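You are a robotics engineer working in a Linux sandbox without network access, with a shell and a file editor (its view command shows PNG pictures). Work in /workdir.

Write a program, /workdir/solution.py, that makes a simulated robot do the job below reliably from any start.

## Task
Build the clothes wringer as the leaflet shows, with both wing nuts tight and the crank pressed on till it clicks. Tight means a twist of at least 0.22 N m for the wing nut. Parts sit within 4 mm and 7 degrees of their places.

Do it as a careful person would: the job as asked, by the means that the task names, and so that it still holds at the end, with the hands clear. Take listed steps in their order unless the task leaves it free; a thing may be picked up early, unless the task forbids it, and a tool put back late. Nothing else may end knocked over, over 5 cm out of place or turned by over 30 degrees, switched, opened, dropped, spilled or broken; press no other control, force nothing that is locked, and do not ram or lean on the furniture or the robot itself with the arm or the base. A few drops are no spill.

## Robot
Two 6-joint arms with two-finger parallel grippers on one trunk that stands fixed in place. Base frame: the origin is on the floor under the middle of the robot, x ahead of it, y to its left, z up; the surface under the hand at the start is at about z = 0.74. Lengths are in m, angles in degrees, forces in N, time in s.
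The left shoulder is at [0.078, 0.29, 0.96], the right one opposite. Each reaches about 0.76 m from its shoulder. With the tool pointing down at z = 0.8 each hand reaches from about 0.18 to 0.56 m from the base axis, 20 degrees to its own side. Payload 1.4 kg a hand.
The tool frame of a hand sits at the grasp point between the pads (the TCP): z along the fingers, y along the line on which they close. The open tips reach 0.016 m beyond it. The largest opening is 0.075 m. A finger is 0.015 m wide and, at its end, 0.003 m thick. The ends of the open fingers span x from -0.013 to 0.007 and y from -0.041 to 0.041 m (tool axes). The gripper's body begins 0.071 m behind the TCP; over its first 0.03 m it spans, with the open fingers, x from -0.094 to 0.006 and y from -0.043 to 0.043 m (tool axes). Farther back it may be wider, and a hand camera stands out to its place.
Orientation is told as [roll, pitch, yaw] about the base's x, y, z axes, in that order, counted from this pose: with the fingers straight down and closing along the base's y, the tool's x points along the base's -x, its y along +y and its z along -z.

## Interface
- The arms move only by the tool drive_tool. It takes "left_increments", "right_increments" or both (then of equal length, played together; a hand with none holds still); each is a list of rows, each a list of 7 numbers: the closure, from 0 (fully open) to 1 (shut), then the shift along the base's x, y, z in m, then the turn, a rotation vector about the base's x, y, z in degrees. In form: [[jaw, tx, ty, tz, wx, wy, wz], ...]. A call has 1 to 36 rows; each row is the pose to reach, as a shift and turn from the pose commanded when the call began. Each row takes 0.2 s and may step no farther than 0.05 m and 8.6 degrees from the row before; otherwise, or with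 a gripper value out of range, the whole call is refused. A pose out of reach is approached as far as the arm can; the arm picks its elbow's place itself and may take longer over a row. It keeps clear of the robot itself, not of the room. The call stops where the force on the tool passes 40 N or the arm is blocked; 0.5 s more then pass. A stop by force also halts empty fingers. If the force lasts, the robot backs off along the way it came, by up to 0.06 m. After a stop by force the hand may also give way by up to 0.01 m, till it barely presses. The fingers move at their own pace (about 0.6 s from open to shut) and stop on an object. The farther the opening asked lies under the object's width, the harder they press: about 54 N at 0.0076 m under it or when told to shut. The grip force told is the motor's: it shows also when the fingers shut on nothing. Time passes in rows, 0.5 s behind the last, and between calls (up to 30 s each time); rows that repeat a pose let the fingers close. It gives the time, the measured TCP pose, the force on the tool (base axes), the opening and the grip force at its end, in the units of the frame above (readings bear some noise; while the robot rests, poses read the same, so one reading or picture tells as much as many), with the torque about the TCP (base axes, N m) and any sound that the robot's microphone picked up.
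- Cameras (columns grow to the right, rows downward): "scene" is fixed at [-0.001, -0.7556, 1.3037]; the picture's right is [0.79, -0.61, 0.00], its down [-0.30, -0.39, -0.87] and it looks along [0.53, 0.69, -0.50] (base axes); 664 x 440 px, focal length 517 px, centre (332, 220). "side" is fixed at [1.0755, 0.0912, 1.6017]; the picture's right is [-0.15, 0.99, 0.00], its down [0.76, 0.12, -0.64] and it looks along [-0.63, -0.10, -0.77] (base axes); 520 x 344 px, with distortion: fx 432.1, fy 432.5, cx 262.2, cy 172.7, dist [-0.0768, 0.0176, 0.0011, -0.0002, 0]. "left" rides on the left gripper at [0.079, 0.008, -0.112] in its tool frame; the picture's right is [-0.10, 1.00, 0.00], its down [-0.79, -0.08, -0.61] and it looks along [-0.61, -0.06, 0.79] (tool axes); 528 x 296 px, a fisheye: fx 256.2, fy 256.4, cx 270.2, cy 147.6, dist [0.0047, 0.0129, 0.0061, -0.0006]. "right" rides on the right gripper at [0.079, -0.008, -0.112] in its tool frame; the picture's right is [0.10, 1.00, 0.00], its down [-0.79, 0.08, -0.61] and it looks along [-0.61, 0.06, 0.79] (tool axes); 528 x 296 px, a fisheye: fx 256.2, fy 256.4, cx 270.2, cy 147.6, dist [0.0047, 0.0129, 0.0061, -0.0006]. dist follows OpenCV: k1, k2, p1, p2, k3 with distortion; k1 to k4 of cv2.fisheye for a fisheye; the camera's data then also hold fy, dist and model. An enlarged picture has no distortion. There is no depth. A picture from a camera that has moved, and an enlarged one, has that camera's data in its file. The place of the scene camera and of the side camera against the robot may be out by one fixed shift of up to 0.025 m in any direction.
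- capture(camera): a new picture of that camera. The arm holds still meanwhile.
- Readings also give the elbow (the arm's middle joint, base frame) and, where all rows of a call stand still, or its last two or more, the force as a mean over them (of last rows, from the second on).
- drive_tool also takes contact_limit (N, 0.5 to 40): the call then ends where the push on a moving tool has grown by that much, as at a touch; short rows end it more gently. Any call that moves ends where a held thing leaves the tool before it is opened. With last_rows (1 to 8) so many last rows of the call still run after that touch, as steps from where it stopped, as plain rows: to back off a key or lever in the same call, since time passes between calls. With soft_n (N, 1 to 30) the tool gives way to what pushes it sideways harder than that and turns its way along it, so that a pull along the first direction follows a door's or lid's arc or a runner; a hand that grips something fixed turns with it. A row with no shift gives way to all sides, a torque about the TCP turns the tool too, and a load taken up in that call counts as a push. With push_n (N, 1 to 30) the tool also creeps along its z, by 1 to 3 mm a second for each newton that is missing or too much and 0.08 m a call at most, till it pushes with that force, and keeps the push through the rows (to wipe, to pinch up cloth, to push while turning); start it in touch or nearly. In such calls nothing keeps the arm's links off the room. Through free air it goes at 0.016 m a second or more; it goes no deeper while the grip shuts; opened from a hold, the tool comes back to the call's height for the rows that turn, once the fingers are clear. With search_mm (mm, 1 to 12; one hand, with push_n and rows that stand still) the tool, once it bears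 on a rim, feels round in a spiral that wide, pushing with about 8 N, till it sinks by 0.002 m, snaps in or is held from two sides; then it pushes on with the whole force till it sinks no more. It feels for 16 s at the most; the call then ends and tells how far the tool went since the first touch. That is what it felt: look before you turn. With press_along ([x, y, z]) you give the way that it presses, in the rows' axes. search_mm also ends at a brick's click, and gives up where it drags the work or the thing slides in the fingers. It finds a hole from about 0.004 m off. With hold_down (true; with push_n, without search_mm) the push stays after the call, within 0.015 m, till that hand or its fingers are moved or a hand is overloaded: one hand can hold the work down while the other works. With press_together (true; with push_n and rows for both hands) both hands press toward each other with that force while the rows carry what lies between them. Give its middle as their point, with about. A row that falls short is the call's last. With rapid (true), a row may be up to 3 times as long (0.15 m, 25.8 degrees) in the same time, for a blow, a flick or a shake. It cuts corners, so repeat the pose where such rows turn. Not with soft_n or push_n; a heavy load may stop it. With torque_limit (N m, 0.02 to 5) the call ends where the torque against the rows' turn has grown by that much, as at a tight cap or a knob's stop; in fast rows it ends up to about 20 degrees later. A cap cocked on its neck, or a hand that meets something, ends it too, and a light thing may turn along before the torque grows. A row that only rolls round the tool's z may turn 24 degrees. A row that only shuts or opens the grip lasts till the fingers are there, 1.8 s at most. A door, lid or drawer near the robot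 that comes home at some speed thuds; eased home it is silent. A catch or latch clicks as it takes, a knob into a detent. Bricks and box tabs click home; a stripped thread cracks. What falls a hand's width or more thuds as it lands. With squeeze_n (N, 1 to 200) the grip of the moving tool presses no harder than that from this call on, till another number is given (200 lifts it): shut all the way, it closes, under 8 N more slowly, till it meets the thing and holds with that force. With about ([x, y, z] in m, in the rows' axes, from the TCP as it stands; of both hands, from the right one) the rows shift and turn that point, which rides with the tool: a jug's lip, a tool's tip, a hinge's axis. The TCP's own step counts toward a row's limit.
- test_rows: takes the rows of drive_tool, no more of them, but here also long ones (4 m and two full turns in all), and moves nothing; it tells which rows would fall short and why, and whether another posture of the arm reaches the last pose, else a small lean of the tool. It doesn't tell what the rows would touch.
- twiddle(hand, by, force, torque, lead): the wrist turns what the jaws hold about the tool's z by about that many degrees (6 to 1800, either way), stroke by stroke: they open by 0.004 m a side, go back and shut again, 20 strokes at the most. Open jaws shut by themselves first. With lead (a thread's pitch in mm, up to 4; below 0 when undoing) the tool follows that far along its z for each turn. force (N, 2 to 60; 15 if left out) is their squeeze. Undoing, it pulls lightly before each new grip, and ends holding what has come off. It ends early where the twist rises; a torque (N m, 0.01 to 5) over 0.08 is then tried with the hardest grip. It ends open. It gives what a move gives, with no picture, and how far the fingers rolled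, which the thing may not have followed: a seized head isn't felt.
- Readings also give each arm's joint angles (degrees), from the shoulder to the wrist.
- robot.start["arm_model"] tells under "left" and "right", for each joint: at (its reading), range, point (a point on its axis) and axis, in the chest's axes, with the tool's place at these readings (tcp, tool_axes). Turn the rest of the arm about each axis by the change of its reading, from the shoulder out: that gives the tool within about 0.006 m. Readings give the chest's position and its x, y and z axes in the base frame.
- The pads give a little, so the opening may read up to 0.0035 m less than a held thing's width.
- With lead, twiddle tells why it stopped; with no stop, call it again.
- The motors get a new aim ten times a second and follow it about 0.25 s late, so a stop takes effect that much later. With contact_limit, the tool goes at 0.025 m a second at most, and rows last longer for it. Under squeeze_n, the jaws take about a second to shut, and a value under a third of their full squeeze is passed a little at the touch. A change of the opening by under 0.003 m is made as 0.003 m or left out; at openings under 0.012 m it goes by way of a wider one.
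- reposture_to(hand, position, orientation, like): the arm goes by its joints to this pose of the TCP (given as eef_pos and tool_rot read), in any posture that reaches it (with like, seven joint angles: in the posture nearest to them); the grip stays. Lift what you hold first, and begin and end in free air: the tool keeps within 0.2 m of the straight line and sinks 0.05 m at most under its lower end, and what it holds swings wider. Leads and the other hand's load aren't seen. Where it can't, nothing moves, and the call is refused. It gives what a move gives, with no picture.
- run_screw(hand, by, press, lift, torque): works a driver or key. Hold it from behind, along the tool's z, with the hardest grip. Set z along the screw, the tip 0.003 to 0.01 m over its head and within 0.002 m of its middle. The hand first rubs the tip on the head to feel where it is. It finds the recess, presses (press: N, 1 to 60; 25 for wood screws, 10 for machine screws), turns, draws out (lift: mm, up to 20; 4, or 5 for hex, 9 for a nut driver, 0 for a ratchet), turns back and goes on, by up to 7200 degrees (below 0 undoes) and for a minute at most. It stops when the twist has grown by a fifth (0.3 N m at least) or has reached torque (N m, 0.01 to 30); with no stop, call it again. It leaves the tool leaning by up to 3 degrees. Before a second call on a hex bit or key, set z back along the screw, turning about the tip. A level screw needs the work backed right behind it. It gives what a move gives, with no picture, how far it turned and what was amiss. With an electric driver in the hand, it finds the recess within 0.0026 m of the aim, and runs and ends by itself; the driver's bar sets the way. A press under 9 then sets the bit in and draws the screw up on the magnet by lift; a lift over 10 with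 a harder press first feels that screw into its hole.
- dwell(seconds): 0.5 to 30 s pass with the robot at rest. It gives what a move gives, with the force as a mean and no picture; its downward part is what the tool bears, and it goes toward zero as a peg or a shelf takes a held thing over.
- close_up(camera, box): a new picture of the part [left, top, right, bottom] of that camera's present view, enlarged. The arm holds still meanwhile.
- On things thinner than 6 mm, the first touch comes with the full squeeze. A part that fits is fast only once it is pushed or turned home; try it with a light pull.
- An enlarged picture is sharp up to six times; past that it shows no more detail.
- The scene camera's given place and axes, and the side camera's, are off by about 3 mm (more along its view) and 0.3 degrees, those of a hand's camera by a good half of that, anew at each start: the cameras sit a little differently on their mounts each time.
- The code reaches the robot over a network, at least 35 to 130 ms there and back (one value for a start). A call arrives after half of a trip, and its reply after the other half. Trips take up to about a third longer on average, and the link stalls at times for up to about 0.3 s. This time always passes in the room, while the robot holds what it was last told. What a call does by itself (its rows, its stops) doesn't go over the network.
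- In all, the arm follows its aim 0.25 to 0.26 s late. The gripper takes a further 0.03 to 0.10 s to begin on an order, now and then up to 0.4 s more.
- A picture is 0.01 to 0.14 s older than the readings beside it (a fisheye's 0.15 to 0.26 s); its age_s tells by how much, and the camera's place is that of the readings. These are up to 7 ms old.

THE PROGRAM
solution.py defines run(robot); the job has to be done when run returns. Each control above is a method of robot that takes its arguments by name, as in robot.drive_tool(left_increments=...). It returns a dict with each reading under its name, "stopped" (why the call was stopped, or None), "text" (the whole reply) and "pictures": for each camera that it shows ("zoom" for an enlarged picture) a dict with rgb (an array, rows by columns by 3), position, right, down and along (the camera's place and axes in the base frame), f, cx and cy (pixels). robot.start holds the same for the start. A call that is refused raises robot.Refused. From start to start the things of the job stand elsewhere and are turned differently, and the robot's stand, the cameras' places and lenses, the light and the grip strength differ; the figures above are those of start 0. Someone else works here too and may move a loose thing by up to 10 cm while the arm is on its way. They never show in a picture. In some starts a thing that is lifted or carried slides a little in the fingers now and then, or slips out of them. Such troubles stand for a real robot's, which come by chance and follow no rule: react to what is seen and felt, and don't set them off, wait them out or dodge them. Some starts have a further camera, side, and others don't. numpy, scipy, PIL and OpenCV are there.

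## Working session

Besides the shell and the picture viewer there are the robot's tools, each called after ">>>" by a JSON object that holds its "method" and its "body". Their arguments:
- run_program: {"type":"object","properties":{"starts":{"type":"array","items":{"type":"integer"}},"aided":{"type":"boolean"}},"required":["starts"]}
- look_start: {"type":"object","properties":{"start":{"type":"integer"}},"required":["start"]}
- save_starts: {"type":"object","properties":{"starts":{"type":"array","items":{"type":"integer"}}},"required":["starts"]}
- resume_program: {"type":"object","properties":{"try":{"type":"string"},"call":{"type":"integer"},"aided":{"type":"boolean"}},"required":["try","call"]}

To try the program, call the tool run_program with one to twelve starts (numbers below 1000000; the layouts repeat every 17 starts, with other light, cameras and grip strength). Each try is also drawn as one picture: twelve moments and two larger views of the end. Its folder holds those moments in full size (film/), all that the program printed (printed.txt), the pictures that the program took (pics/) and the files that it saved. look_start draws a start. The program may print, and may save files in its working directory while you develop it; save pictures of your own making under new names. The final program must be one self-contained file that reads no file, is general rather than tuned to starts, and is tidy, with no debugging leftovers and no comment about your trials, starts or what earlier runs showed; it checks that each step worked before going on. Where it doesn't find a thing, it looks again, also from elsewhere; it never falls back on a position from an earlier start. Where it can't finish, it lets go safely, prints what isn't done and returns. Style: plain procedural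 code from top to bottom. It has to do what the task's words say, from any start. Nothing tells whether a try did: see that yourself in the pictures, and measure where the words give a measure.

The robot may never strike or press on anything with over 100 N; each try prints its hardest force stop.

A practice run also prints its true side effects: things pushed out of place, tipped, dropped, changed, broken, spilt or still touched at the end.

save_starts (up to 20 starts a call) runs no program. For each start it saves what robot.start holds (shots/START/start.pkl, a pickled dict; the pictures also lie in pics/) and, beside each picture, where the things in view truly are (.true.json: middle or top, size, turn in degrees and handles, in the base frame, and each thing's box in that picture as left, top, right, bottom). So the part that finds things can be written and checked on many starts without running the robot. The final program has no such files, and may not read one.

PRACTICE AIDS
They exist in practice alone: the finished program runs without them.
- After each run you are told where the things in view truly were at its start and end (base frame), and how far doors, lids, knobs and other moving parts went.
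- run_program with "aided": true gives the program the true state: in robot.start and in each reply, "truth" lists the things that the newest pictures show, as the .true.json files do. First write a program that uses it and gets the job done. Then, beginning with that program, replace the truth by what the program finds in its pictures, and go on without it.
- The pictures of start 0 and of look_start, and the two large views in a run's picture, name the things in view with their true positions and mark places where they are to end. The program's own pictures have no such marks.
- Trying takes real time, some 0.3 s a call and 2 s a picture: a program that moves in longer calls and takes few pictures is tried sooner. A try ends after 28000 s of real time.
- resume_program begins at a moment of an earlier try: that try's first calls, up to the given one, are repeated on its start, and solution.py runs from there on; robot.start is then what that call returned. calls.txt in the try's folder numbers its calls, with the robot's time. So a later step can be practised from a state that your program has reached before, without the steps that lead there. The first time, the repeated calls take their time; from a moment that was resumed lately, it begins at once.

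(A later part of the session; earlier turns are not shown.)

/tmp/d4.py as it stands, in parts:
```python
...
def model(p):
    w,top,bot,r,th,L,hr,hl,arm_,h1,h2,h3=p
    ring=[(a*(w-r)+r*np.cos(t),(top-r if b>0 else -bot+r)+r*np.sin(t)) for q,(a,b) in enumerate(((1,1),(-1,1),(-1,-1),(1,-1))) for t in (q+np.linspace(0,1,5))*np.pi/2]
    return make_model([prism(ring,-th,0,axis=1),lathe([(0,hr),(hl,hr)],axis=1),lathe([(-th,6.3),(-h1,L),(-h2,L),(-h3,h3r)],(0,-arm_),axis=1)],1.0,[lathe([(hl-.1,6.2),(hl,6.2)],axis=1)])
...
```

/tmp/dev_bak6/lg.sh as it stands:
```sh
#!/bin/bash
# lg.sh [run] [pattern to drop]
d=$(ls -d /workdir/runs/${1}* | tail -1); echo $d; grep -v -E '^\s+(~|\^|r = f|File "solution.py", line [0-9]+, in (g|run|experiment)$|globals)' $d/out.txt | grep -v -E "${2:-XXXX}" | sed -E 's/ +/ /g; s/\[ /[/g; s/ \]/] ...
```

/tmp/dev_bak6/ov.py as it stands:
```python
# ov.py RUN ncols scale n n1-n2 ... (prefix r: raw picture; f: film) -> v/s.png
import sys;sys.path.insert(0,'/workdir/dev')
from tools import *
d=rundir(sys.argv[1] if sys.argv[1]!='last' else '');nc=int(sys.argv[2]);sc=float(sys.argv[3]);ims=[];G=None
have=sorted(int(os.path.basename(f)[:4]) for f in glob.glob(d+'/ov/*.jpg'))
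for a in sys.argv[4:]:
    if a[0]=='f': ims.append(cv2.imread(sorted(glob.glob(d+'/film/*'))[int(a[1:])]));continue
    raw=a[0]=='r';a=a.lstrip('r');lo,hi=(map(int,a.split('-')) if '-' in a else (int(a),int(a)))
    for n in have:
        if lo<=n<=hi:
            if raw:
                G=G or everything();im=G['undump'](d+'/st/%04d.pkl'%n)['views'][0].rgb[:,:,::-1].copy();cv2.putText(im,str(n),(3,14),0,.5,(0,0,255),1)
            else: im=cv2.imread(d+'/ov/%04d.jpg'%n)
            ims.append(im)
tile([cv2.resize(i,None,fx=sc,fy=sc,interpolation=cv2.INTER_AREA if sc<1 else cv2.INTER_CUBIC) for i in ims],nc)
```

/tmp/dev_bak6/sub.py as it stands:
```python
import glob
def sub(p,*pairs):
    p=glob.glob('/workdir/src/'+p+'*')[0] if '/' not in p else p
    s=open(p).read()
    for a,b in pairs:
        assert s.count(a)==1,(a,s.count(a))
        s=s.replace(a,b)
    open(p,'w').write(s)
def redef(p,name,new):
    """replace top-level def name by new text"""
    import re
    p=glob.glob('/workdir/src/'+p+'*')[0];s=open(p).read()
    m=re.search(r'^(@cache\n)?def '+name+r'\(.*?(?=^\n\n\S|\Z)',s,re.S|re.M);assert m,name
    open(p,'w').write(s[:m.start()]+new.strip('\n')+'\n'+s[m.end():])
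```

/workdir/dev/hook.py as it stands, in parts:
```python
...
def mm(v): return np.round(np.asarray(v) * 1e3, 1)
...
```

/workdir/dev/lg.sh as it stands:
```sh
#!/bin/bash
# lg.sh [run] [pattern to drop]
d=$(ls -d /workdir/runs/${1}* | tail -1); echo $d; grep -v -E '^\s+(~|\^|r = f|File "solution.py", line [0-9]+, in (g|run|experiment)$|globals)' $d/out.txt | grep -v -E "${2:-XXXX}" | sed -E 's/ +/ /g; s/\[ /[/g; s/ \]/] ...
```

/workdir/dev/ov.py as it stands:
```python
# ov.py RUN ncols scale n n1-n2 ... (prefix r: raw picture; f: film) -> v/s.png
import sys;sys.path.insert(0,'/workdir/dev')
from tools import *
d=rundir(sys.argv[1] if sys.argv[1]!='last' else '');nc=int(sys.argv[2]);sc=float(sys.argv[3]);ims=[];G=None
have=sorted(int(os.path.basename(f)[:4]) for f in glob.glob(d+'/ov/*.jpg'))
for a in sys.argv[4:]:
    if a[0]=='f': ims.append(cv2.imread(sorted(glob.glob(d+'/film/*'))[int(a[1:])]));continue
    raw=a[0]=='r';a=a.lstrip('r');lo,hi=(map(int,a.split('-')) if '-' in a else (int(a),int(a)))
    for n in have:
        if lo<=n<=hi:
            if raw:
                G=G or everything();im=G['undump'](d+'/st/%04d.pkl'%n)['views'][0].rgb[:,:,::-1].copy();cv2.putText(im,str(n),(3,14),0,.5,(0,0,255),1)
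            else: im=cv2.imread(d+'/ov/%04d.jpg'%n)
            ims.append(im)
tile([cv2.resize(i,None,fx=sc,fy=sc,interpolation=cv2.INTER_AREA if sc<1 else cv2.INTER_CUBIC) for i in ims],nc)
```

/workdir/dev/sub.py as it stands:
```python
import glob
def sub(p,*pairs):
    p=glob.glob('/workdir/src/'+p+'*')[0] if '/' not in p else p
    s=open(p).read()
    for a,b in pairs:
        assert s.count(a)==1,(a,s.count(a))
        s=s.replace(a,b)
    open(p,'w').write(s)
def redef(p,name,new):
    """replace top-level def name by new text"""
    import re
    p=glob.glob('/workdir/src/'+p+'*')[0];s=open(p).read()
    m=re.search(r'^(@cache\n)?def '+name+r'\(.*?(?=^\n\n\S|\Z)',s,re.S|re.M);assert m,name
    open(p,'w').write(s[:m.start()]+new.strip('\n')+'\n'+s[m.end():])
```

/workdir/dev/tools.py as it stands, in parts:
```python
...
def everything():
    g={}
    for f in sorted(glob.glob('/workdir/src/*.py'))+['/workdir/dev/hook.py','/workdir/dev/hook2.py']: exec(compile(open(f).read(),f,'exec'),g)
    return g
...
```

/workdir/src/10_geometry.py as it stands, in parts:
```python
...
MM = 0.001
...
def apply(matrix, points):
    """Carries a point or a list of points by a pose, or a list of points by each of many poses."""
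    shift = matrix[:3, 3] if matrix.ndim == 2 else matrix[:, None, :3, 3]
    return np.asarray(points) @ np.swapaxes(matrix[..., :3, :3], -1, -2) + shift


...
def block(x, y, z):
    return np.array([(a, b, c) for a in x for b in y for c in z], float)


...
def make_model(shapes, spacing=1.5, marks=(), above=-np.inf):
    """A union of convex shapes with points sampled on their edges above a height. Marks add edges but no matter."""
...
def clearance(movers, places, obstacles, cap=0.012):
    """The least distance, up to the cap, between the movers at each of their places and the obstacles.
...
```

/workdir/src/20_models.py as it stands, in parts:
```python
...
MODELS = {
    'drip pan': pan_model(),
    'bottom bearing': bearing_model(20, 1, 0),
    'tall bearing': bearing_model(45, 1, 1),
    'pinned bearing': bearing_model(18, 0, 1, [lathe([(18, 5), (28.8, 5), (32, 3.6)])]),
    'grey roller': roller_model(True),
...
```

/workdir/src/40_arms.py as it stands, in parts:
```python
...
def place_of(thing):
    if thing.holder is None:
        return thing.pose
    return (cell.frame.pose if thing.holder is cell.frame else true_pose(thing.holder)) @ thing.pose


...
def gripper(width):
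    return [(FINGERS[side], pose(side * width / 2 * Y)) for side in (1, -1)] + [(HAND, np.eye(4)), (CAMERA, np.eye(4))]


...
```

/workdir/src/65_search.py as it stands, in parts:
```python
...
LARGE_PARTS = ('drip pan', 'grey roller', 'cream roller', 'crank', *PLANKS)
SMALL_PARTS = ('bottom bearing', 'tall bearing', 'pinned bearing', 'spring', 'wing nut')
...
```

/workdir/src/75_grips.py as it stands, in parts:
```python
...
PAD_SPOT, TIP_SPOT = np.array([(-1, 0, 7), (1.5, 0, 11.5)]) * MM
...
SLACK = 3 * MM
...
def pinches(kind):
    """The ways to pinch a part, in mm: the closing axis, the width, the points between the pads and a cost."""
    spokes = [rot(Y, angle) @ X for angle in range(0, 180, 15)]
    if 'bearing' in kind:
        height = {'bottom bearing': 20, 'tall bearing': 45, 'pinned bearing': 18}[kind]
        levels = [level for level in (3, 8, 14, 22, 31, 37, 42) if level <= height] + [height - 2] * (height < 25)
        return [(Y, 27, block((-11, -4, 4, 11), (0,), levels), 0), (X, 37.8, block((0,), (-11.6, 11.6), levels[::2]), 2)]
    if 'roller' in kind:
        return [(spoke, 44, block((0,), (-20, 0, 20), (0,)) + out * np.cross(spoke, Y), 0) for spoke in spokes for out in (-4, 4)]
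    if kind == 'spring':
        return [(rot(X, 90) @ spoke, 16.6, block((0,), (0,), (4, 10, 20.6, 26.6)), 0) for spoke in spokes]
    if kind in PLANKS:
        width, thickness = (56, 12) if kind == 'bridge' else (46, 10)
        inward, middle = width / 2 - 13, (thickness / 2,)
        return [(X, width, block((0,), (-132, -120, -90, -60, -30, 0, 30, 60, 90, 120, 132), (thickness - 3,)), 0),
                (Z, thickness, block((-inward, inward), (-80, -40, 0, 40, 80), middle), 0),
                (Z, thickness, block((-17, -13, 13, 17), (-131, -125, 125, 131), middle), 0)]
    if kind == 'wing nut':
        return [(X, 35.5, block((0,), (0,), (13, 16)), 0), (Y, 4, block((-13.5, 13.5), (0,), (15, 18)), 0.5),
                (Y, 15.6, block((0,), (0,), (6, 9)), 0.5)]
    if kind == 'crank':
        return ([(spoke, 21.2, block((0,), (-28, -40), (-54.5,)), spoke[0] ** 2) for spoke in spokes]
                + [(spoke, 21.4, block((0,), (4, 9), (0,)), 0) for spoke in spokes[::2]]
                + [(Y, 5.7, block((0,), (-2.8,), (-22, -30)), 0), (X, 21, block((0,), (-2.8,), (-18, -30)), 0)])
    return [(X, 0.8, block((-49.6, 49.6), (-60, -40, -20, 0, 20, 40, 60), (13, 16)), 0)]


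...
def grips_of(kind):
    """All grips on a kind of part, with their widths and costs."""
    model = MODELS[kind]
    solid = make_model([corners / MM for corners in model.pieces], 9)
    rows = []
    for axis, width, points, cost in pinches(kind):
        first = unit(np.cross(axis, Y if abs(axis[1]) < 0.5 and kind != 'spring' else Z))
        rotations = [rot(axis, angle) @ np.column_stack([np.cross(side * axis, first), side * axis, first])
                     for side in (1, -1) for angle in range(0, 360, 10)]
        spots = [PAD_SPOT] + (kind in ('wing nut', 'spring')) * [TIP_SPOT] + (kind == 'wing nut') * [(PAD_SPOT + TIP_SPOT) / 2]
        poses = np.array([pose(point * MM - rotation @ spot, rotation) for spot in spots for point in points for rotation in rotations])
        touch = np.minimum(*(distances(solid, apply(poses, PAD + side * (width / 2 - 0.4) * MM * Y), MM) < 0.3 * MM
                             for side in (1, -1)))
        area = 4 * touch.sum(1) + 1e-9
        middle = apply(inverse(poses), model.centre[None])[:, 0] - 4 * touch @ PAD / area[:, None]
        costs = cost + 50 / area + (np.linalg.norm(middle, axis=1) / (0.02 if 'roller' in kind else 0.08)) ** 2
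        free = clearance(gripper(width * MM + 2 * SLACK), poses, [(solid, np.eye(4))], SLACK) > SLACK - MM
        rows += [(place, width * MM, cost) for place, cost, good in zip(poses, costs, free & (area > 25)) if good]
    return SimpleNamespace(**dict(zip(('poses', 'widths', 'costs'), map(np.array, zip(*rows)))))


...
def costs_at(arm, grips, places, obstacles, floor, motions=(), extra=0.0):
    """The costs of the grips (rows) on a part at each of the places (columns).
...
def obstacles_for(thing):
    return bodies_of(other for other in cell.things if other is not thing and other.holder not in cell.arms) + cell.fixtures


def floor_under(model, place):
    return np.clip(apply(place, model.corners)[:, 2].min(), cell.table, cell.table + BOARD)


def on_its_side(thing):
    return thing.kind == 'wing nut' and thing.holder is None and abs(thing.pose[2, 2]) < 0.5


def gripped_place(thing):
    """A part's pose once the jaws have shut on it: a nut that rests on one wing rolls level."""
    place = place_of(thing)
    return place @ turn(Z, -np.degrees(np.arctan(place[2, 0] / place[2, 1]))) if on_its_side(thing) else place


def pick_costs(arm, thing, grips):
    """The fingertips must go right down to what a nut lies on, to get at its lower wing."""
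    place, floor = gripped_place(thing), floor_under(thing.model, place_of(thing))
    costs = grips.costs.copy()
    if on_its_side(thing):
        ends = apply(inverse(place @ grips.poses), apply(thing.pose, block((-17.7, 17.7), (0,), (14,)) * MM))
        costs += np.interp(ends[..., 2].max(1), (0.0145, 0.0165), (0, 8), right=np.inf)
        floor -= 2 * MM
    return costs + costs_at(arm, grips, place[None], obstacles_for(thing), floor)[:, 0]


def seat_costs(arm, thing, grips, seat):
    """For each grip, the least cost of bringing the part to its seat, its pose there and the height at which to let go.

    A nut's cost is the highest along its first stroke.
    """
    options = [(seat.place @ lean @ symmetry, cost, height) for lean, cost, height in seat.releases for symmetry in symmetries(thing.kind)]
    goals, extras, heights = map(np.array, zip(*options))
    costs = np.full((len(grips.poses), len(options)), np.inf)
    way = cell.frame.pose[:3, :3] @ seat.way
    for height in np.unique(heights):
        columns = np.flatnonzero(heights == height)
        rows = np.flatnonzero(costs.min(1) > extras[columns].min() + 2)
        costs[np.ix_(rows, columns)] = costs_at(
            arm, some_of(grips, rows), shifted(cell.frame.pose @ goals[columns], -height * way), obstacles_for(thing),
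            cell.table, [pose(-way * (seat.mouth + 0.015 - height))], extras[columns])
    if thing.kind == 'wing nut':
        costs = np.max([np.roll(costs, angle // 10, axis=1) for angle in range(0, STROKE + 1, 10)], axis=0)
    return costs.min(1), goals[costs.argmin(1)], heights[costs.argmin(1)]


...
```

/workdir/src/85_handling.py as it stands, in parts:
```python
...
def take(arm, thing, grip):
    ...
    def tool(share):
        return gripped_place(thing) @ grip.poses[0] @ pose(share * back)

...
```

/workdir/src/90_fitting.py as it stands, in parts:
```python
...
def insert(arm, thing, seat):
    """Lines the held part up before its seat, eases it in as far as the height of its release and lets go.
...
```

View /workdir/v/s.png

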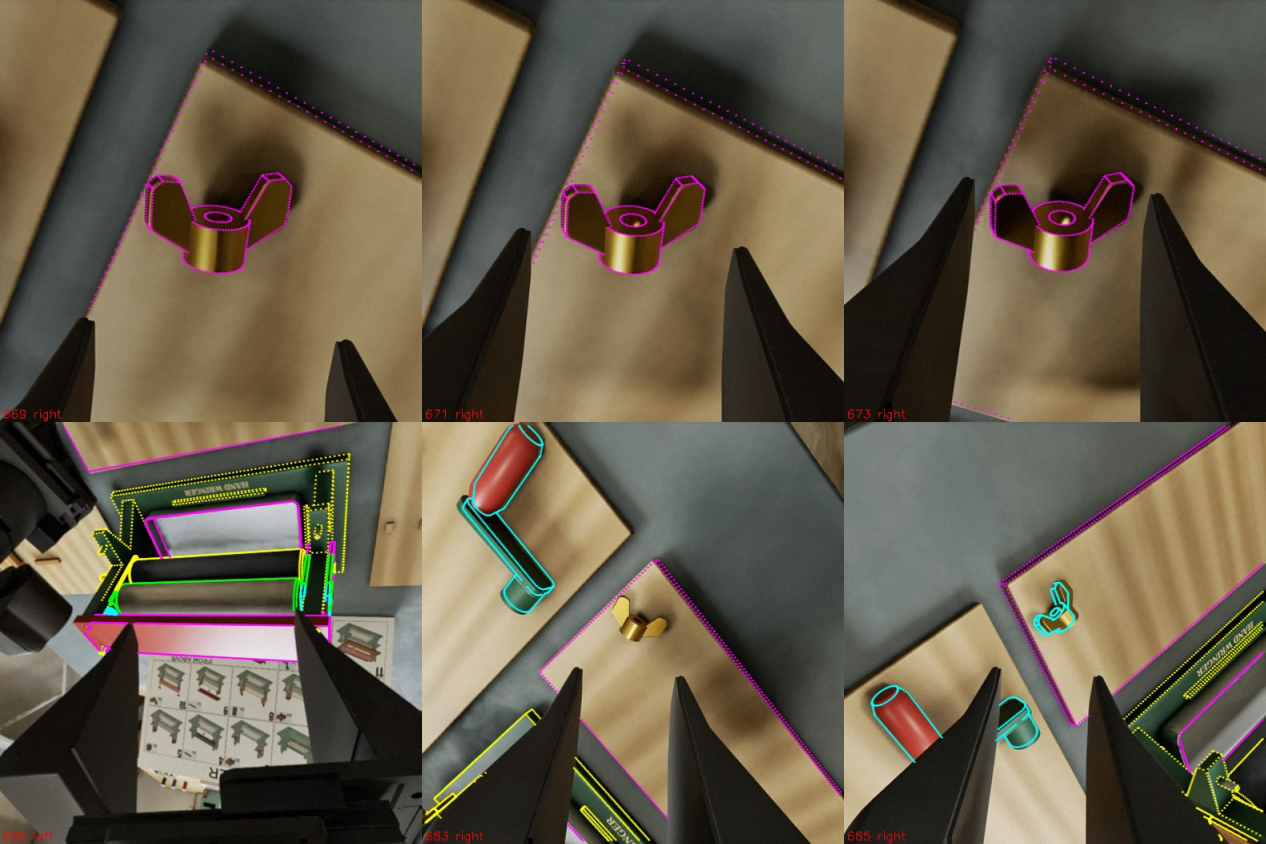

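```bash
cd /workdir; for s in 35 36 37 38 40 41 42 43; do echo "== $s"; dev/lg.sh 042_start$s " fit | settle | M |STROKE|swing|ended|sits True|RECOVER|torque grew|no grip" | sed -n '/CK bridge/,$p' | sed '/feed board/,$d' | cut -c1-110 | head -42; done
```

```text
== 35
[521 842s] == CK bridge wall 1569 cpu 249
[523 852s] TAKE l wing nut [-204.3 -110.6 17.3] w4 tilt50 yaw-90 [14.4 0. 20.4]
[533 868s] took 2.7 [-0.9 -0. 0.6] [0. 0.2 0.]
[535 870s] INSERT l wing nut [-20.7 126. 198.] h4 tilt51 yaw20
[551 894s] caught True [1.4 -2.1 1.] [-0.04 0.05 0.04]
[698 1181s] == CK wing nut wall 2246 cpu 297
Giving up: the wing nut could not be fitted
== 36
[646 1423s] == CK bridge wall 2502 cpu 631
[648 1433s] TAKE r wing nut [-218.6 -139.6 17.1] w36 tilt49 yaw106 [0. 4.8 14.8]
wing nut: the wing nut was missed by the fingers, which shut to 0 mm
[661 1451s] SEARCH
[667 1469s] TAKE l wing nut [-252.6 -131.2 11.6] w36 tilt53 yaw13 [0. 4.8 14.8]
[675 1482s] took 33.6 [-0. 0.4 0.9] [0. 0. 0.]
[677 1484s] SETDOWN [-199.4 -43. 5.8] tilt33 yaw28
[678 1487s] STOPPED stopped in row 8 (left hand): the held thing left the tool; the commanded pose is now the 
[678 1487s] SOUND heard: thud
wing nut: the left arm was stopped: stopped in row 8 (left hand): the held thing left the tool; the commanded 
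wing nut: the wing nut has slipped out of the fingers
[683 1493s] SEARCH
[689 1512s] TAKE l wing nut [-185.9 101.5 10.8] w36 tilt33 yaw-108 [0. 2.6 17.4]
wing nut: the wing nut was missed by the fingers, which shut to 0 mm
[702 1532s] SEARCH
[706 1537s] TAKE l wing nut [-202.8 93.3 13.4] w36 tilt43 yaw-124 [0. 0.9 15.4]
wing nut: the wing nut was missed by the fingers, which shut to 11 mm
[721 1564s] SEARCH
[725 1570s] TAKE l wing nut [-203.2 74.6 13.5] w36 tilt18 yaw103 [0. 2.2 17.2]
wing nut: the wing nut was missed by the fingers, which shut to 13 mm
[739 1594s] SEARCH
[744 1612s] TAKE r wing nut [-337.1 -59.8 11.1] w36 tilt35 yaw-153 [0. 0. 13.]
wing nut: the wing nut is not where it was
[752 1624s] SEARCH
[758 1653s] TAKE l wing nut [-242.1 -150.4 11.7] w36 tilt37 yaw20 [0. 4. 16.2]
[767 1669s] took 34.7 [0. 1.4 -0.] [-0.4 0. 0.]
[769 1670s] INSERT l wing nut [-20.7 126. 198.] h4 tilt79 yaw28
[795 1710s] caught True [-0.4 -1.5 0.2] [0. 0.03 0.1]
[937 1994s] == CK wing nut wall 3339 cpu 749
[938 2001s] TAKE r wing nut [-253.6 94.5 12.2] w36 tilt23 yaw12 [0. 2. 14.6]
[943 2011s] REPLAN
[943 2011s] TAKE r wing nut [-254. 95.3 7.8] w36 tilt20 yaw-17 [0. 4.9 14.7]
[951 2023s] took 34.7 [0. 0.1 0.2] [0.1 0. 0.]
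[953 2025s] INSERT r wing nut [20.7 -126. 198.] h4 tilt100 yaw78
[978 2060s] caught True [-7.3 -5.8 1.9] [0.91 0.32 1.05]
wing nut: the right arm fell short of its goal
wing nut: the wing nut is not tight
[1147 2391s] == CK wing nut wall 4093 cpu 813
== 37
[1023 2284s] == CK bridge wall 3825 cpu 1053
[1025 2297s] TAKE r wing nut [-209.2 -145.6 16.6] w36 tilt20 yaw179 [0. 2. 14.6]
[1034 2308s] took 33.9 [0. -0.3 0.7] [0. 0. 0.]
[1036 2310s] INSERT r wing nut [-20.7 126. 198.] h4 tilt80 yaw70
[1037 2315s] STOPPED stopped in row 15 (right hand): the held thing left the tool; the commanded pose is now t
[1037 2315s] SOUND heard: thud
wing nut: the right arm was stopped: stopped in row 15 (right hand): the held thing left the tool; the command
wing nut: the wing nut has slipped out of the fingers
[1043 2322s] SEARCH
[1058 2366s] TAKE l wing nut [-225.7 131.4 15.8] w36 tilt19 yaw144 [0. 2. 14.6]
[1066 2376s] took 33.9 [0. -0.5 -0.1] [-0. 0. 0.]
[1068 2378s] INSERT l wing nut [-20.7 126. 198.] h4 tilt80 yaw19
[1090 2412s] caught True [-1.7 -1.8 -0.3] [-0.03 -0.03 0.03]
[1094 2416s] sits False [[-0.0, 0.0, 3.5]]
[1099 2428s] sits False [[-0.0, -0.0, 3.5]]
[1102 2431s] sits False [[-0.0, 0.0, 3.5]]
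wing nut: the wing nut is not in its seat
[1106 2438s] SEARCH
[1258 2881s] SEARCH
[1269 2919s] TAKE l wing nut [-202.3 -105.6 16.2] w36 tilt21 yaw-18 [0. 2. 14.6]
wing nut: the wing nut was missed by the fingers, which shut to 13 mm
[1284 2946s] SEARCH
[1294 2978s] TAKE l wing nut [-164.1 -70.9 14.4] w36 tilt9 yaw49 [0. 1.8 8.2]
[1304 2992s] took 34.7 [-0. -1.7 1.8] [-0.1 0. 0.]
[1306 2994s] PASS [380. -92.6 897.1] [100.84 -100.84 41.77] tilt63 yaw-30
[1309 3003s] TAKE r wing nut [-168.1 -101.6 148.8] w4 tilt55 yaw90 [17.5 0. 21.2]
wing nut: the wing nut is not where it was
[1320 3019s] PASS [300. -92.6 897.1] [100.84 -100.84 41.77] tilt64 yaw-29
[1323 3026s] TAKE r wing nut [-245.6 -104.4 150.3] w4 tilt55 yaw90 [17.5 0. 21.2]
wing nut: the wing nut is not where it was
[1330 3035s] PUT_AWAY
[1339 3062s] TAKE r wing nut [-163. -76.2 16.6] w36 tilt20 yaw45 [0. 4.8 11.2]
[1344 3072s] REPLAN
[1344 3072s] TAKE r wing nut [-164.1 -80.7 15.] w36 tilt18 yaw139 [0. 2.2 14.2]
wing nut: the wing nut was missed by the fingers, which shut to 14 mm
[1358 3093s] SEARCH
[1364 3109s] TAKE l wing nut [-180.5 -91.7 17.8] w36 tilt51 yaw-72 [0. 1.8 20.8]
[1374 3122s] took 34.8 [0. -0.9 -0.7] [-0. 0. 0.]
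[1376 3124s] INSERT l wing nut [-20.7 126. 198.] h4 tilt49 yaw19
[1391 3149s] caught True [-3. 0.7 4.] [0.03 0.11 0.04]
[1395 3153s] sits False [[-0.8, 0.5, 19.0]]
[1399 3160s] sits False [[-0.1, -0.7, 16.4]]
== 38
[483 800s] == CK bridge wall 1480 cpu 240
[484 808s] TAKE l wing nut [-200.9 113.8 16.8] w4 tilt50 yaw-88 [14.4 0. 20.4]
[493 824s] took 2.9 [0.9 -0. 0.6] [0. 0. 0.]
[495 826s] INSERT l wing nut [-20.7 126. 198.] h4 tilt53 yaw10
[514 853s] caught True [-1.1 0.4 0.3] [-0.02 -0.07 0.05]
[665 1135s] == CK wing nut wall 2198 cpu 287
[666 1140s] TAKE r wing nut [-193.5 -145.9 13.1] w36 tilt6 yaw117 [0. 4.5 10.5]
wing nut: the wing nut was missed by the fingers, which shut to 23 mm
[680 1160s] SEARCH
Giving up: the wing nut could not be fitted
== 40
[500 796s] == CK bridge wall 1509 cpu 247
[500 796s] TAKE l wing nut [-202.7 -108.9 17.8] w4 tilt49 yaw-89 [14.4 0. 20.4]
[509 816s] took 2.9 [-2.1 -0. 1.3] [0. 0.6 0.]
[511 818s] INSERT l wing nut [-20.7 126. 198.] h4 tilt59 yaw12
[527 841s] caught True [-0.6 0. 1.] [0.06 -0.02 0.04]
[674 1120s] == CK wing nut wall 2144 cpu 299
[674 1120s] TAKE l wing nut [-226.8 143.9 17.] w36 tilt25 yaw126 [0. 2.6 11.6]
wing nut: the wing nut was missed by the fingers, which shut to 17 mm
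[690 1148s] SEARCH
Giving up: the wing nut could not be fitted
== 41
[950 1378s] == CK bridge wall 2640 cpu 371
[950 1378s] TAKE l wing nut [-202.1 -110.7 17.6] w4 tilt49 yaw-91 [14.4 0. 20.4]
[958 1392s] took 2.8 [0.1 -0. -0.4] [0. -0.1 0.]
[960 1394s] INSERT l wing nut [-20.7 126. 198.] h4 tilt52 yaw19
[982 1426s] caught True [1.4 -0.7 1.1] [0.06 -0.02 0.07]
[1135 1733s] == CK wing nut wall 3248 cpu 420
[1135 1733s] TAKE l wing nut [-191.9 146.6 15.] w36 tilt26 yaw-4 [0. 5.1 16.8]
wing nut: the wing nut was missed by the fingers, which shut to 9 mm
[1150 1756s] SEARCH
[1154 1762s] TAKE l wing nut [-196.9 133. 14.8] w36 tilt27 yaw-13 [0. 5.1 16.8]
wing nut: the wing nut was missed by the fingers, which shut to 9 mm
[1168 1783s] SEARCH
[1173 1798s] TAKE r wing nut [-198.5 123.6 15.5] w36 tilt26 yaw75 [0. 1.7 14.9]
[1181 1810s] took 33.9 [0. -0.1 0.2] [-0.4 0. 0.]
[1183 1812s] INSERT r wing nut [20.7 -126. 198.] h4 tilt70 yaw49
[1201 1842s] SOUND right hand out of reach, approached as far as the arm can: row 7 (row 7: the arm would meet
[1202 1843s] caught False [-0.6 -0.3 -1.8] [0.05 -0.06 0.01]
wing nut: the wing nut has slipped out of the fingers
[1209 1853s] SEARCH
[1360 2328s] SEARCH
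[1512 2814s] SEARCH
[1555 2941s] TAKE l wing nut [11. 186. 18.3] w4 tilt54 yaw-3 [-15.3 0. 22.8]
wing nut: the wing nut is not where it was
[1563 2962s] SEARCH
[1644 3188s] TAKE r wing nut [-358.4 -140.2 18.1] w36 tilt19 yaw-178 [0. 0.9 10.6]
[1645 3201s] SOUND heard: thud, thud, thud, thud
[1646 3204s] SOUND heard: thud, thud
wing nut: the wing nut is not where it was
[1652 3212s] SEARCH
[1807 3690s] SEARCH
[1965 4186s] SEARCH
[2121 4677s] SEARCH
[2139 4746s] TAKE r wing nut [-352.5 -140.8 18.3] w36 tilt18 yaw-177 [0. 0.9 10.6]
wing nut: the wing nut is not where it was
[2147 4770s] SEARCH
[2162 4820s] TAKE r wing nut [-352.6 -142.6 17.5] w36 tilt18 yaw-178 [0. 0.9 10.6]
wing nut: the wing nut is not where it was
[2170 4844s] SEARCH
[2185 4893s] TAKE r wing nut [-351.7 -143.2 15.7] w36 tilt18 yaw179 [0. 1.8 8.2]
wing nut: the wing nut is not where it was
Giving up: the wing nut could not be fitted
== 42
[513 888s] == CK bridge wall 1590 cpu 259
[515 899s] TAKE l wing nut [-205.9 -96.9 16.6] w4 tilt49 yaw-91 [14.4 0. 20.4]
[524 914s] took 2.7 [-0.2 -0. 0.4] [0. 0.1 0.]
[526 916s] INSERT l wing nut [-20.7 126. 198.] h4 tilt52 yaw30
[549 952s] caught True [0.4 -0.9 0.4] [0. 0.02 0.06]
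[685 1246s] == CK wing nut wall 2244 cpu 307
Giving up: the wing nut could not be fitted
== 43
[476 819s] == CK bridge wall 1535 cpu 246
[478 837s] TAKE l wing nut [-202.8 153. 14.7] w36 tilt39 yaw-123 [0. 1.8 11.2]
wing nut: the wing nut was missed by the fingers, which shut to 23 mm
[496 866s] SEARCH
[501 890s] TAKE r wing nut [-219.7 -122.3 13.9] w36 tilt21 yaw-112 [0. 3.4 12.1]
wing nut: the wing nut was missed by the fingers, which shut to 23 mm
[515 910s] SEARCH
[521 934s] TAKE l wing nut [-200.4 140.6 14.9] w36 tilt44 yaw-153 [0. 0.9 10.6]
wing nut: the wing nut was missed by the fingers, which shut to 18 mm
[537 960s] SEARCH
[541 967s] TAKE l wing nut [-204.8 126.7 14.6] w36 tilt34 yaw124 [0. 1.3 15.2]
wing nut: the wing nut was missed by the fingers, which shut to 3 mm
[556 995s] SEARCH
[561 1012s] TAKE r wing nut [-208.9 158.5 17.7] w4 tilt52 yaw95 [12.6 0. 17.4]
[570 1026s] took 2.9 [-0.9 0. -0.7] [0. 0.2 0.]
[572 1028s] INSERT r wing nut [-20.7 126. 198.] h4 tilt49 yaw89
[590 1055s] caught True [0.5 -0.8 0.5] [0.11 -0.06 0.1]
[728 1333s] == CK wing nut wall 2341 cpu 355
[728 1333s] TAKE l wing nut [-219.5 -131. 12.4] w36 tilt34 yaw-156 [0. 2.6 11.6]
[738 1355s] took 33.9 [-0. 1.9 -0.2] [-0.3 0. 0.]
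[740 1356s] PASS [380. -89.6 1010.] [69.28 -69.28 69.28] tilt90 yaw-31
[743 1365s] TAKE r wing nut [-74.3 -54.3 269.7] w16 tilt60 yaw94 [0.1 0. 11.1]
wing nut: the wing nut is not where it was
[754 1382s] PASS [300. -89.6 1010.] [69.28 -69.28 69.28] tilt90 yaw-34
[757 1390s] TAKE r wing nut [-149.6 -56.8 265.5] w16 tilt61 yaw91 [0.1 0. 11.1]
wing nut: the wing nut is not where it was
[768 1406s] PASS [300. -89.6 1010.] [69.28 -69.28 69.28] tilt90 yaw-32
[771 1414s] TAKE r wing nut [-151.9 -56.5 264.2] w4 tilt41 yaw93 [15.3 0. 22.8]
wing nut: the wing nut is not where it was
[777 1423s] PUT_AWAY
[778 1428s] STOPPED stopped in row 16 (left hand): the held thing left the tool; the commanded pose is now the
wing nut: the left arm was stopped: stopped in row 16 (left hand): the held thing left the tool; the commanded
wing nut: the wing nut has slipped out of the fingers
[784 1439s] SEARCH
[790 1453s] TAKE r wing nut [-180.5 -134.5 14.7] w36 tilt29 yaw103 [0. -0.1 21.1]
[799 1472s] took 34.8 [-0. 0.4 -0.4] [0.2 0. 0.]
[801 1474s] INSERT r wing nut [20.7 -126. 198.] h4 tilt31 yaw60
[819 1500s] caught True [-2.3 -2.2 0.4] [0.07 0.01 0.04]
[956 1782s] == CK wing nut wall 3032 cpu 429
```

```bash
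cd /workdir; dev/lg.sh 042_start43 "XXX" | awk -F'[][ ]' '$2>=738 && $2<=776' | cut -c1-150; python3 dev/ov.py 042_start43 4 0.6 738-776
```

```text
[738 1355s] took 33.9 [-0. 1.9 -0.2] [-0.3 0. 0.]
[740 1356s] fit l wing nut 0.60 n106 x3 e18 [0.6 -0.8 0.4] [0.5 -0.4 -0.1]
[740 1356s] fit l wing nut 0.58 n102 x4 e15 BOLD [0.7 -0.1 -9.9] [-0. -1.3 0.]
[740 1356s] PASS [380. -89.6 1010.] [69.28 -69.28 69.28] tilt90 yaw-31
[743 1365s] fit l wing nut 0.59 n78 x5 e11 [1. 0.5 -1.1] [-0.3 -0.4 4.]
[743 1365s] fit l wing nut 0.58 n101 x1 e15 BOLD [4.3 0.5 -0.8] [0.5 -0.4 0.4]
[743 1365s] TAKE r wing nut [-74.3 -54.3 269.7] w16 tilt60 yaw94 [0.1 0. 11.1]
[747 1372s] fit r wing nut 0.37 n82 x4 e-6 [-1.7 1.6 1.5] [-0.6 -2.4 -1.]
[747 1372s] fit r wing nut 0.38 n74 x4 e-4 BOLD [-3.6 0.7 2.6] [-1.3 1.1 -15.4]
[748 1374s] RECOVER
[750 1375s] fit l wing nut 0.62 n101 x0 e20 [0.4 0.1 -0.3] [-0.6 -0.3 -0.]
[750 1375s] fit l wing nut 0.59 n103 x1 e18 BOLD [-0.3 -0.2 -0.3] [-0.9 -0.7 -3.4]
[754 1382s] fit r frame 0.73 n67 x1 e21 [0. 0.8 -1.2] [-0.1 -0.1 0.2]
[754 1382s] PASS [300. -89.6 1010.] [69.28 -69.28 69.28] tilt90 yaw-34
[757 1390s] fit l wing nut 0.58 n78 x0 e13 [0.3 -0. 0.] [-0.1 -0.4 -0.1]
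[757 1390s] fit l wing nut 0.60 n99 x0 e17 BOLD [2.3 0.1 0.1] [0.1 -0.6 -0.3]
[757 1390s] TAKE r wing nut [-149.6 -56.8 265.5] w16 tilt61 yaw91 [0.1 0. 11.1]
[761 1396s] fit r wing nut 0.36 n90 x9 e-8 [-2.4 1.1 2.4] [0.2 -3.4 -1.5]
[761 1396s] fit r wing nut 0.34 n81 x4 e-8 BOLD [-4.3 0.9 2.9] [-0.5 0.9 -17.]
[762 1398s] RECOVER
[764 1400s] fit l wing nut 0.60 n78 x0 e14 [-0. -0.1 0.] [-0.1 -0.3 -2.]
[764 1400s] fit l wing nut 0.61 n100 x0 e19 BOLD [0.3 0. 0.1] [0.4 -0.7 -0.]
[768 1406s] fit r frame 0.69 n64 x1 e17 [-0.7 1.1 -0.8] [-0.2 0.1 0.2]
[768 1406s] PASS [300. -89.6 1010.] [69.28 -69.28 69.28] tilt90 yaw-32
[771 1414s] fit l wing nut 0.59 n99 x0 e17 [0.5 0.2 0.1] [0.6 -0.4 1.6]
[771 1414s] fit l wing nut 0.56 n102 x0 e14 BOLD [-0.2 -0.2 -0.1] [-0.2 -0.8 -1.8]
[771 1414s] TAKE r wing nut [-151.9 -56.5 264.2] w4 tilt41 yaw93 [15.3 0. 22.8]
[774 1420s] fit r wing nut 0.30 n63 x9 e-10 [-1.6 1.1 0.6] [0.5 3.7 -0.8]
[774 1420s] fit r wing nut 0.50 n32 x3 e2 BOLD [-5.3 3.5 -1.] [-0. -0.3 -14.3]
[775 1422s] RECOVER
```

View /workdir/v/s.png

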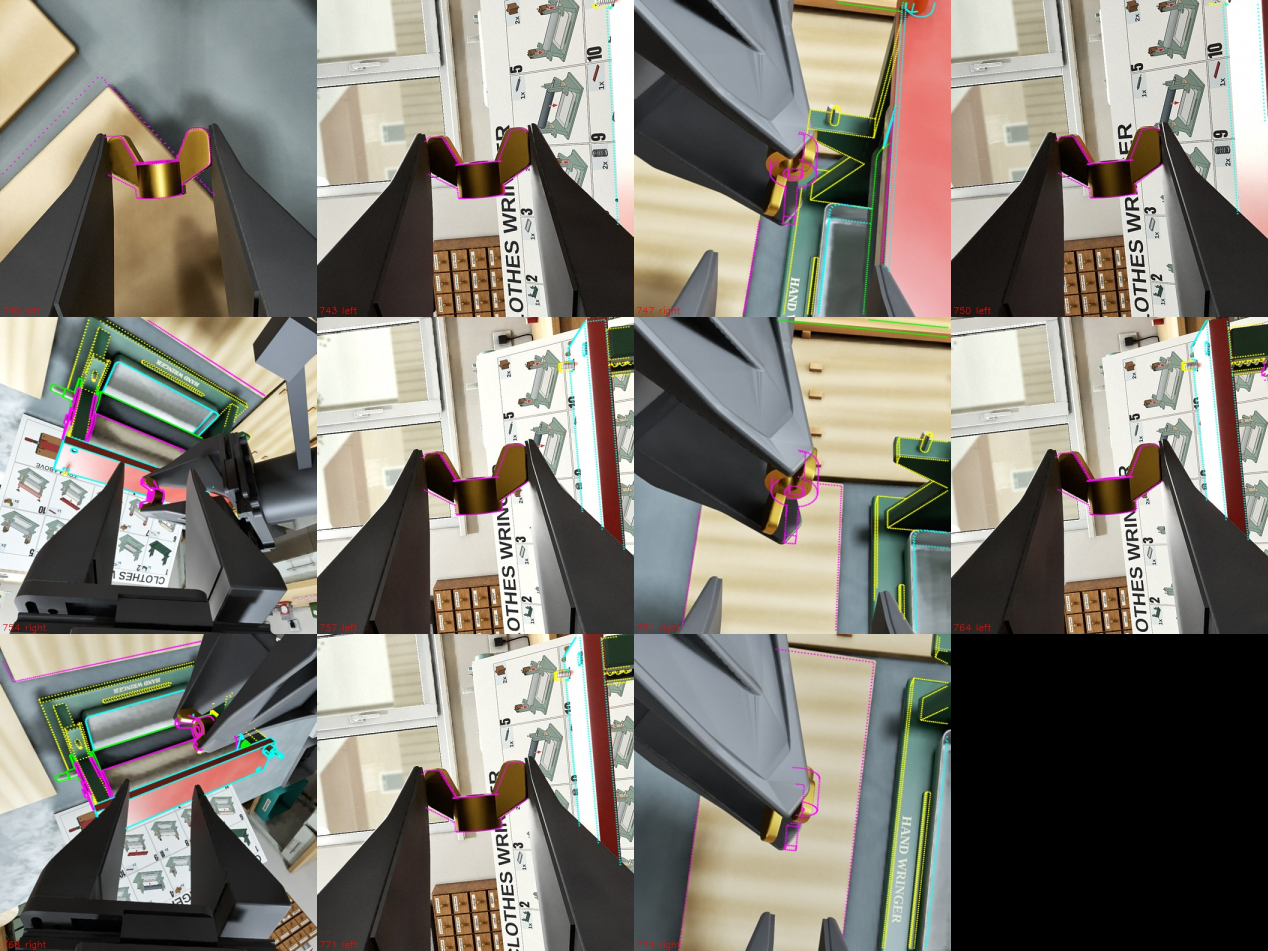

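```bash
cd /workdir; cat > /tmp/ed.py <<'EOF'
import sys,re;sys.path.insert(0,'/workdir/dev')
from sub import *
sub('75',("""        return [(X, 35.5, block((0,), (0,), (13, 16)), 0), (Y, 4, block((-13.5, 13.5), (0,), (15, 18)), 0.5),
                (Y, 15.6, block((0,), (0,), (6, 9)), 0.5)]""",
"""        return [(X, 35.5, block((0,), (0,), (13, 16)), 1.5), (Y, 4, block((-13.5, 13.5), (0,), (15, 18)), 0),
                (Y, 15.6, block((0,), (0,), (6, 9)), 0.5), (Z, 11, block((-1, 1), (-5.5, 5.5), (5.5,)), 0)]"""),
(""" + (kind == 'wing nut') * [(PAD_SPOT + TIP_SPOT) / 2]""",""),
("""        rows += [(place, width * MM, cost) for place, cost, good in zip(poses, costs, free & (area > 25)) if good]""",
"""        free &= clearance(gripper(width * MM + 3 * MM)[:2], poses, [(solid, np.eye(4))], SLACK) > 1.3 * MM
        rows += [(place, width * MM, cost) for place, cost, good in zip(poses, costs, free & (area > 25)) if good]"""))
s=open('/workdir/src/75_grips.py').read()
a=s.index('def on_its_side');b=s.index('def seat_costs')
s=s[:a]+'''def pick_costs(arm, thing, grips):
    place = place_of(thing)
    return grips.costs + costs_at(arm, grips, place[None], obstacles_for(thing), floor_under(thing.model, place))[:, 0]


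'''+s[b:]
open('/workdir/src/75_grips.py','w').write(s)
sub('85',("gripped_place(thing) @ grip.poses[0]","place_of(thing) @ grip.poses[0]"))
EOF
python3 /tmp/ed.py; cat > /tmp/n2.py <<'EOF'
import sys;sys.path.insert(0,'/workdir/dev')
from tools import *
g=everything();globals().update(g)
for k in SMALL_PARTS+LARGE_PARTS:
    G=grips_of(k);print(k,len(G.poses),dict(zip(*np.unique(mm(G.widths),return_counts=True))))
G=grips_of('wing nut')
for p,w,c in zip(G.poses,G.widths,G.costs):
    if abs(w-.011)<1e-4 and p[1,2]<0 and p[2,1]>0: print(round(np.degrees(np.arctan2(p[0,2],-p[1,2]))),mm(apply(p,np.array([3,0,16])*MM)),round(c,2),mm(clearance(gripper(.0115)[:1],p[None],[(make_model([c/MM for c in MODELS['wing nut'].pieces[:2]]),np.eye(4))])),mm(clearance(gripper(.0115)[1:2],p[None],[(make_model([c/MM for c in MODELS['wing nut'].pieces[:2]]),np.eye(4))])))
EOF
python3 /tmp/n2.py | sed 's/np.float64//g; s/np.int64//g'; git -C /workdir status 2>&1 | head -1
```

```text
bottom bearing 1440 {(27.0): (1152), (37.8): (288)}
tall bearing 2592 {(27.0): (2016), (37.8): (576)}
pinned bearing 1440 {(27.0): (1152), (37.8): (288)}
spring 6912 {(16.6): (6912)}
wing nut 916 {(4.0): (236), (11.0): (104), (15.6): (288), (35.5): (288)}
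drip pan 388 {(0.8): (388)}
grey roller 2376 {(44.0): (2376)}
cream roller 2448 {(44.0): (2448)}
crank 1478 {(5.7): (39), (21.0): (142), (21.2): (1154), (21.4): (143)}
bridge 1636 {(12.0): (1120), (56.0): (516)}
feed board 1688 {(10.0): (1172), (46.0): (516)}
-70 [ -8.1 -12.3   5.5] 0.32 [-2.2] [2.5]
90 [8.  9.5 5.5] 0.47 [-1.7] [2.6]
-80 [ -7.2 -11.    5.5] 0.47 [-1.8] [2.6]
-70 [ -6.1 -12.3   5.5] 0.4 [-2.] [2.5]
-60 [ -4.8 -13.5   5.5] 0.37 [-2.] [2.7]
-80 [-5.2 -7.8  5.5] 0.41 [-1.8] [2.6]
-70 [-4.7 -8.4  5.5] 0.36 [-1.8] [2.5]
40 [ 3.  -8.   5.5] 0.47 [-2.5] [2.6]
50 [ 3.4 -7.2  5.5] 0.49 [-2.4] [2.6]
60 [ 3.6 -6.5  5.5] 0.53 [-2.4] [2.6]
-60 [-4.1  2.   5.5] 0.74 [1.4] [2.6]
-50 [-3.5  1.5  5.5] 0.74 [1.5] [2.6]
-40 [-2.7  1.1  5.5] 0.84 [1.2] [2.6]
-30 [-2.   0.9  5.5] 0.84 [1.4] [2.6]
-20 [-1.1  0.8  5.5] 0.79 [1.5] [2.5]
-10 [-0.3  0.8  5.5] 0.79 [1.7] [2.5]
0 [0.5 1.  5.5] 0.9 [1.7] [2.6]
10 [1.3 1.3 5.5] 0.9 [1.4] [2.6]
90 [3.5 7.  5.5] 0.55 [-2.5] [2.6]
-80 [-3.2 -7.8  5.5] 0.51 [-2.4] [2.6]
-70 [-2.7 -8.4  5.5] 0.44 [-2.4] [2.6]
50 [ 5.4 -7.2  5.5] 0.41 [-2.3] [2.6]
-40 [-0.7  1.1  5.5] 0.79 [1.] [2.6]
-20 [0.9 0.8 5.5] 0.84 [1.2] [2.5]
-10 [1.7 0.8 5.5] 0.9 [1.1] [2.5]
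90 [5.5 7.  5.5] 0.44 [-2.4] [2.6]
bash: line 701: git: command not found
```

```bash
cd /workdir; cat > /tmp/ed.py <<'EOF'
import sys,re;sys.path.insert(0,'/workdir/dev')
from sub import *
sub('75',("solid = make_model([corners / MM for corners in model.pieces], 9)","solid = make_model([corners / MM for corners in model.pieces], 1.2 if kind == 'wing nut' else 9)"))
EOF
python3 /tmp/ed.py; time python3 /tmp/n2.py | sed 's/np.float64//g; s/np.int64//g' | grep -v -E "bearing|roller|board|crank|bridge|pan|spring"
```

```text
wing nut 824 {(4.0): (204), (11.0): (44), (15.6): (288), (35.5): (288)}
-60 [-4.1  2.   5.5] 0.74 [1.4] [2.6]
-50 [-3.5  1.5  5.5] 0.74 [1.5] [2.6]
-40 [-2.7  1.1  5.5] 0.84 [1.2] [2.6]
-30 [-2.   0.9  5.5] 0.84 [1.4] [2.6]
-20 [-1.1  0.8  5.5] 0.79 [1.5] [2.5]
-10 [-0.3  0.8  5.5] 0.79 [1.7] [2.5]
0 [0.5 1.  5.5] 0.9 [1.7] [2.6]
10 [1.3 1.3 5.5] 0.9 [1.4] [2.6]
-40 [-0.7  1.1  5.5] 0.79 [1.] [2.6]
-20 [0.9 0.8 5.5] 0.84 [1.2] [2.5]
-10 [1.7 0.8 5.5] 0.9 [1.1] [2.5]
real	0m4.791s
user	0m8.274s
sys	0m0.216s
```

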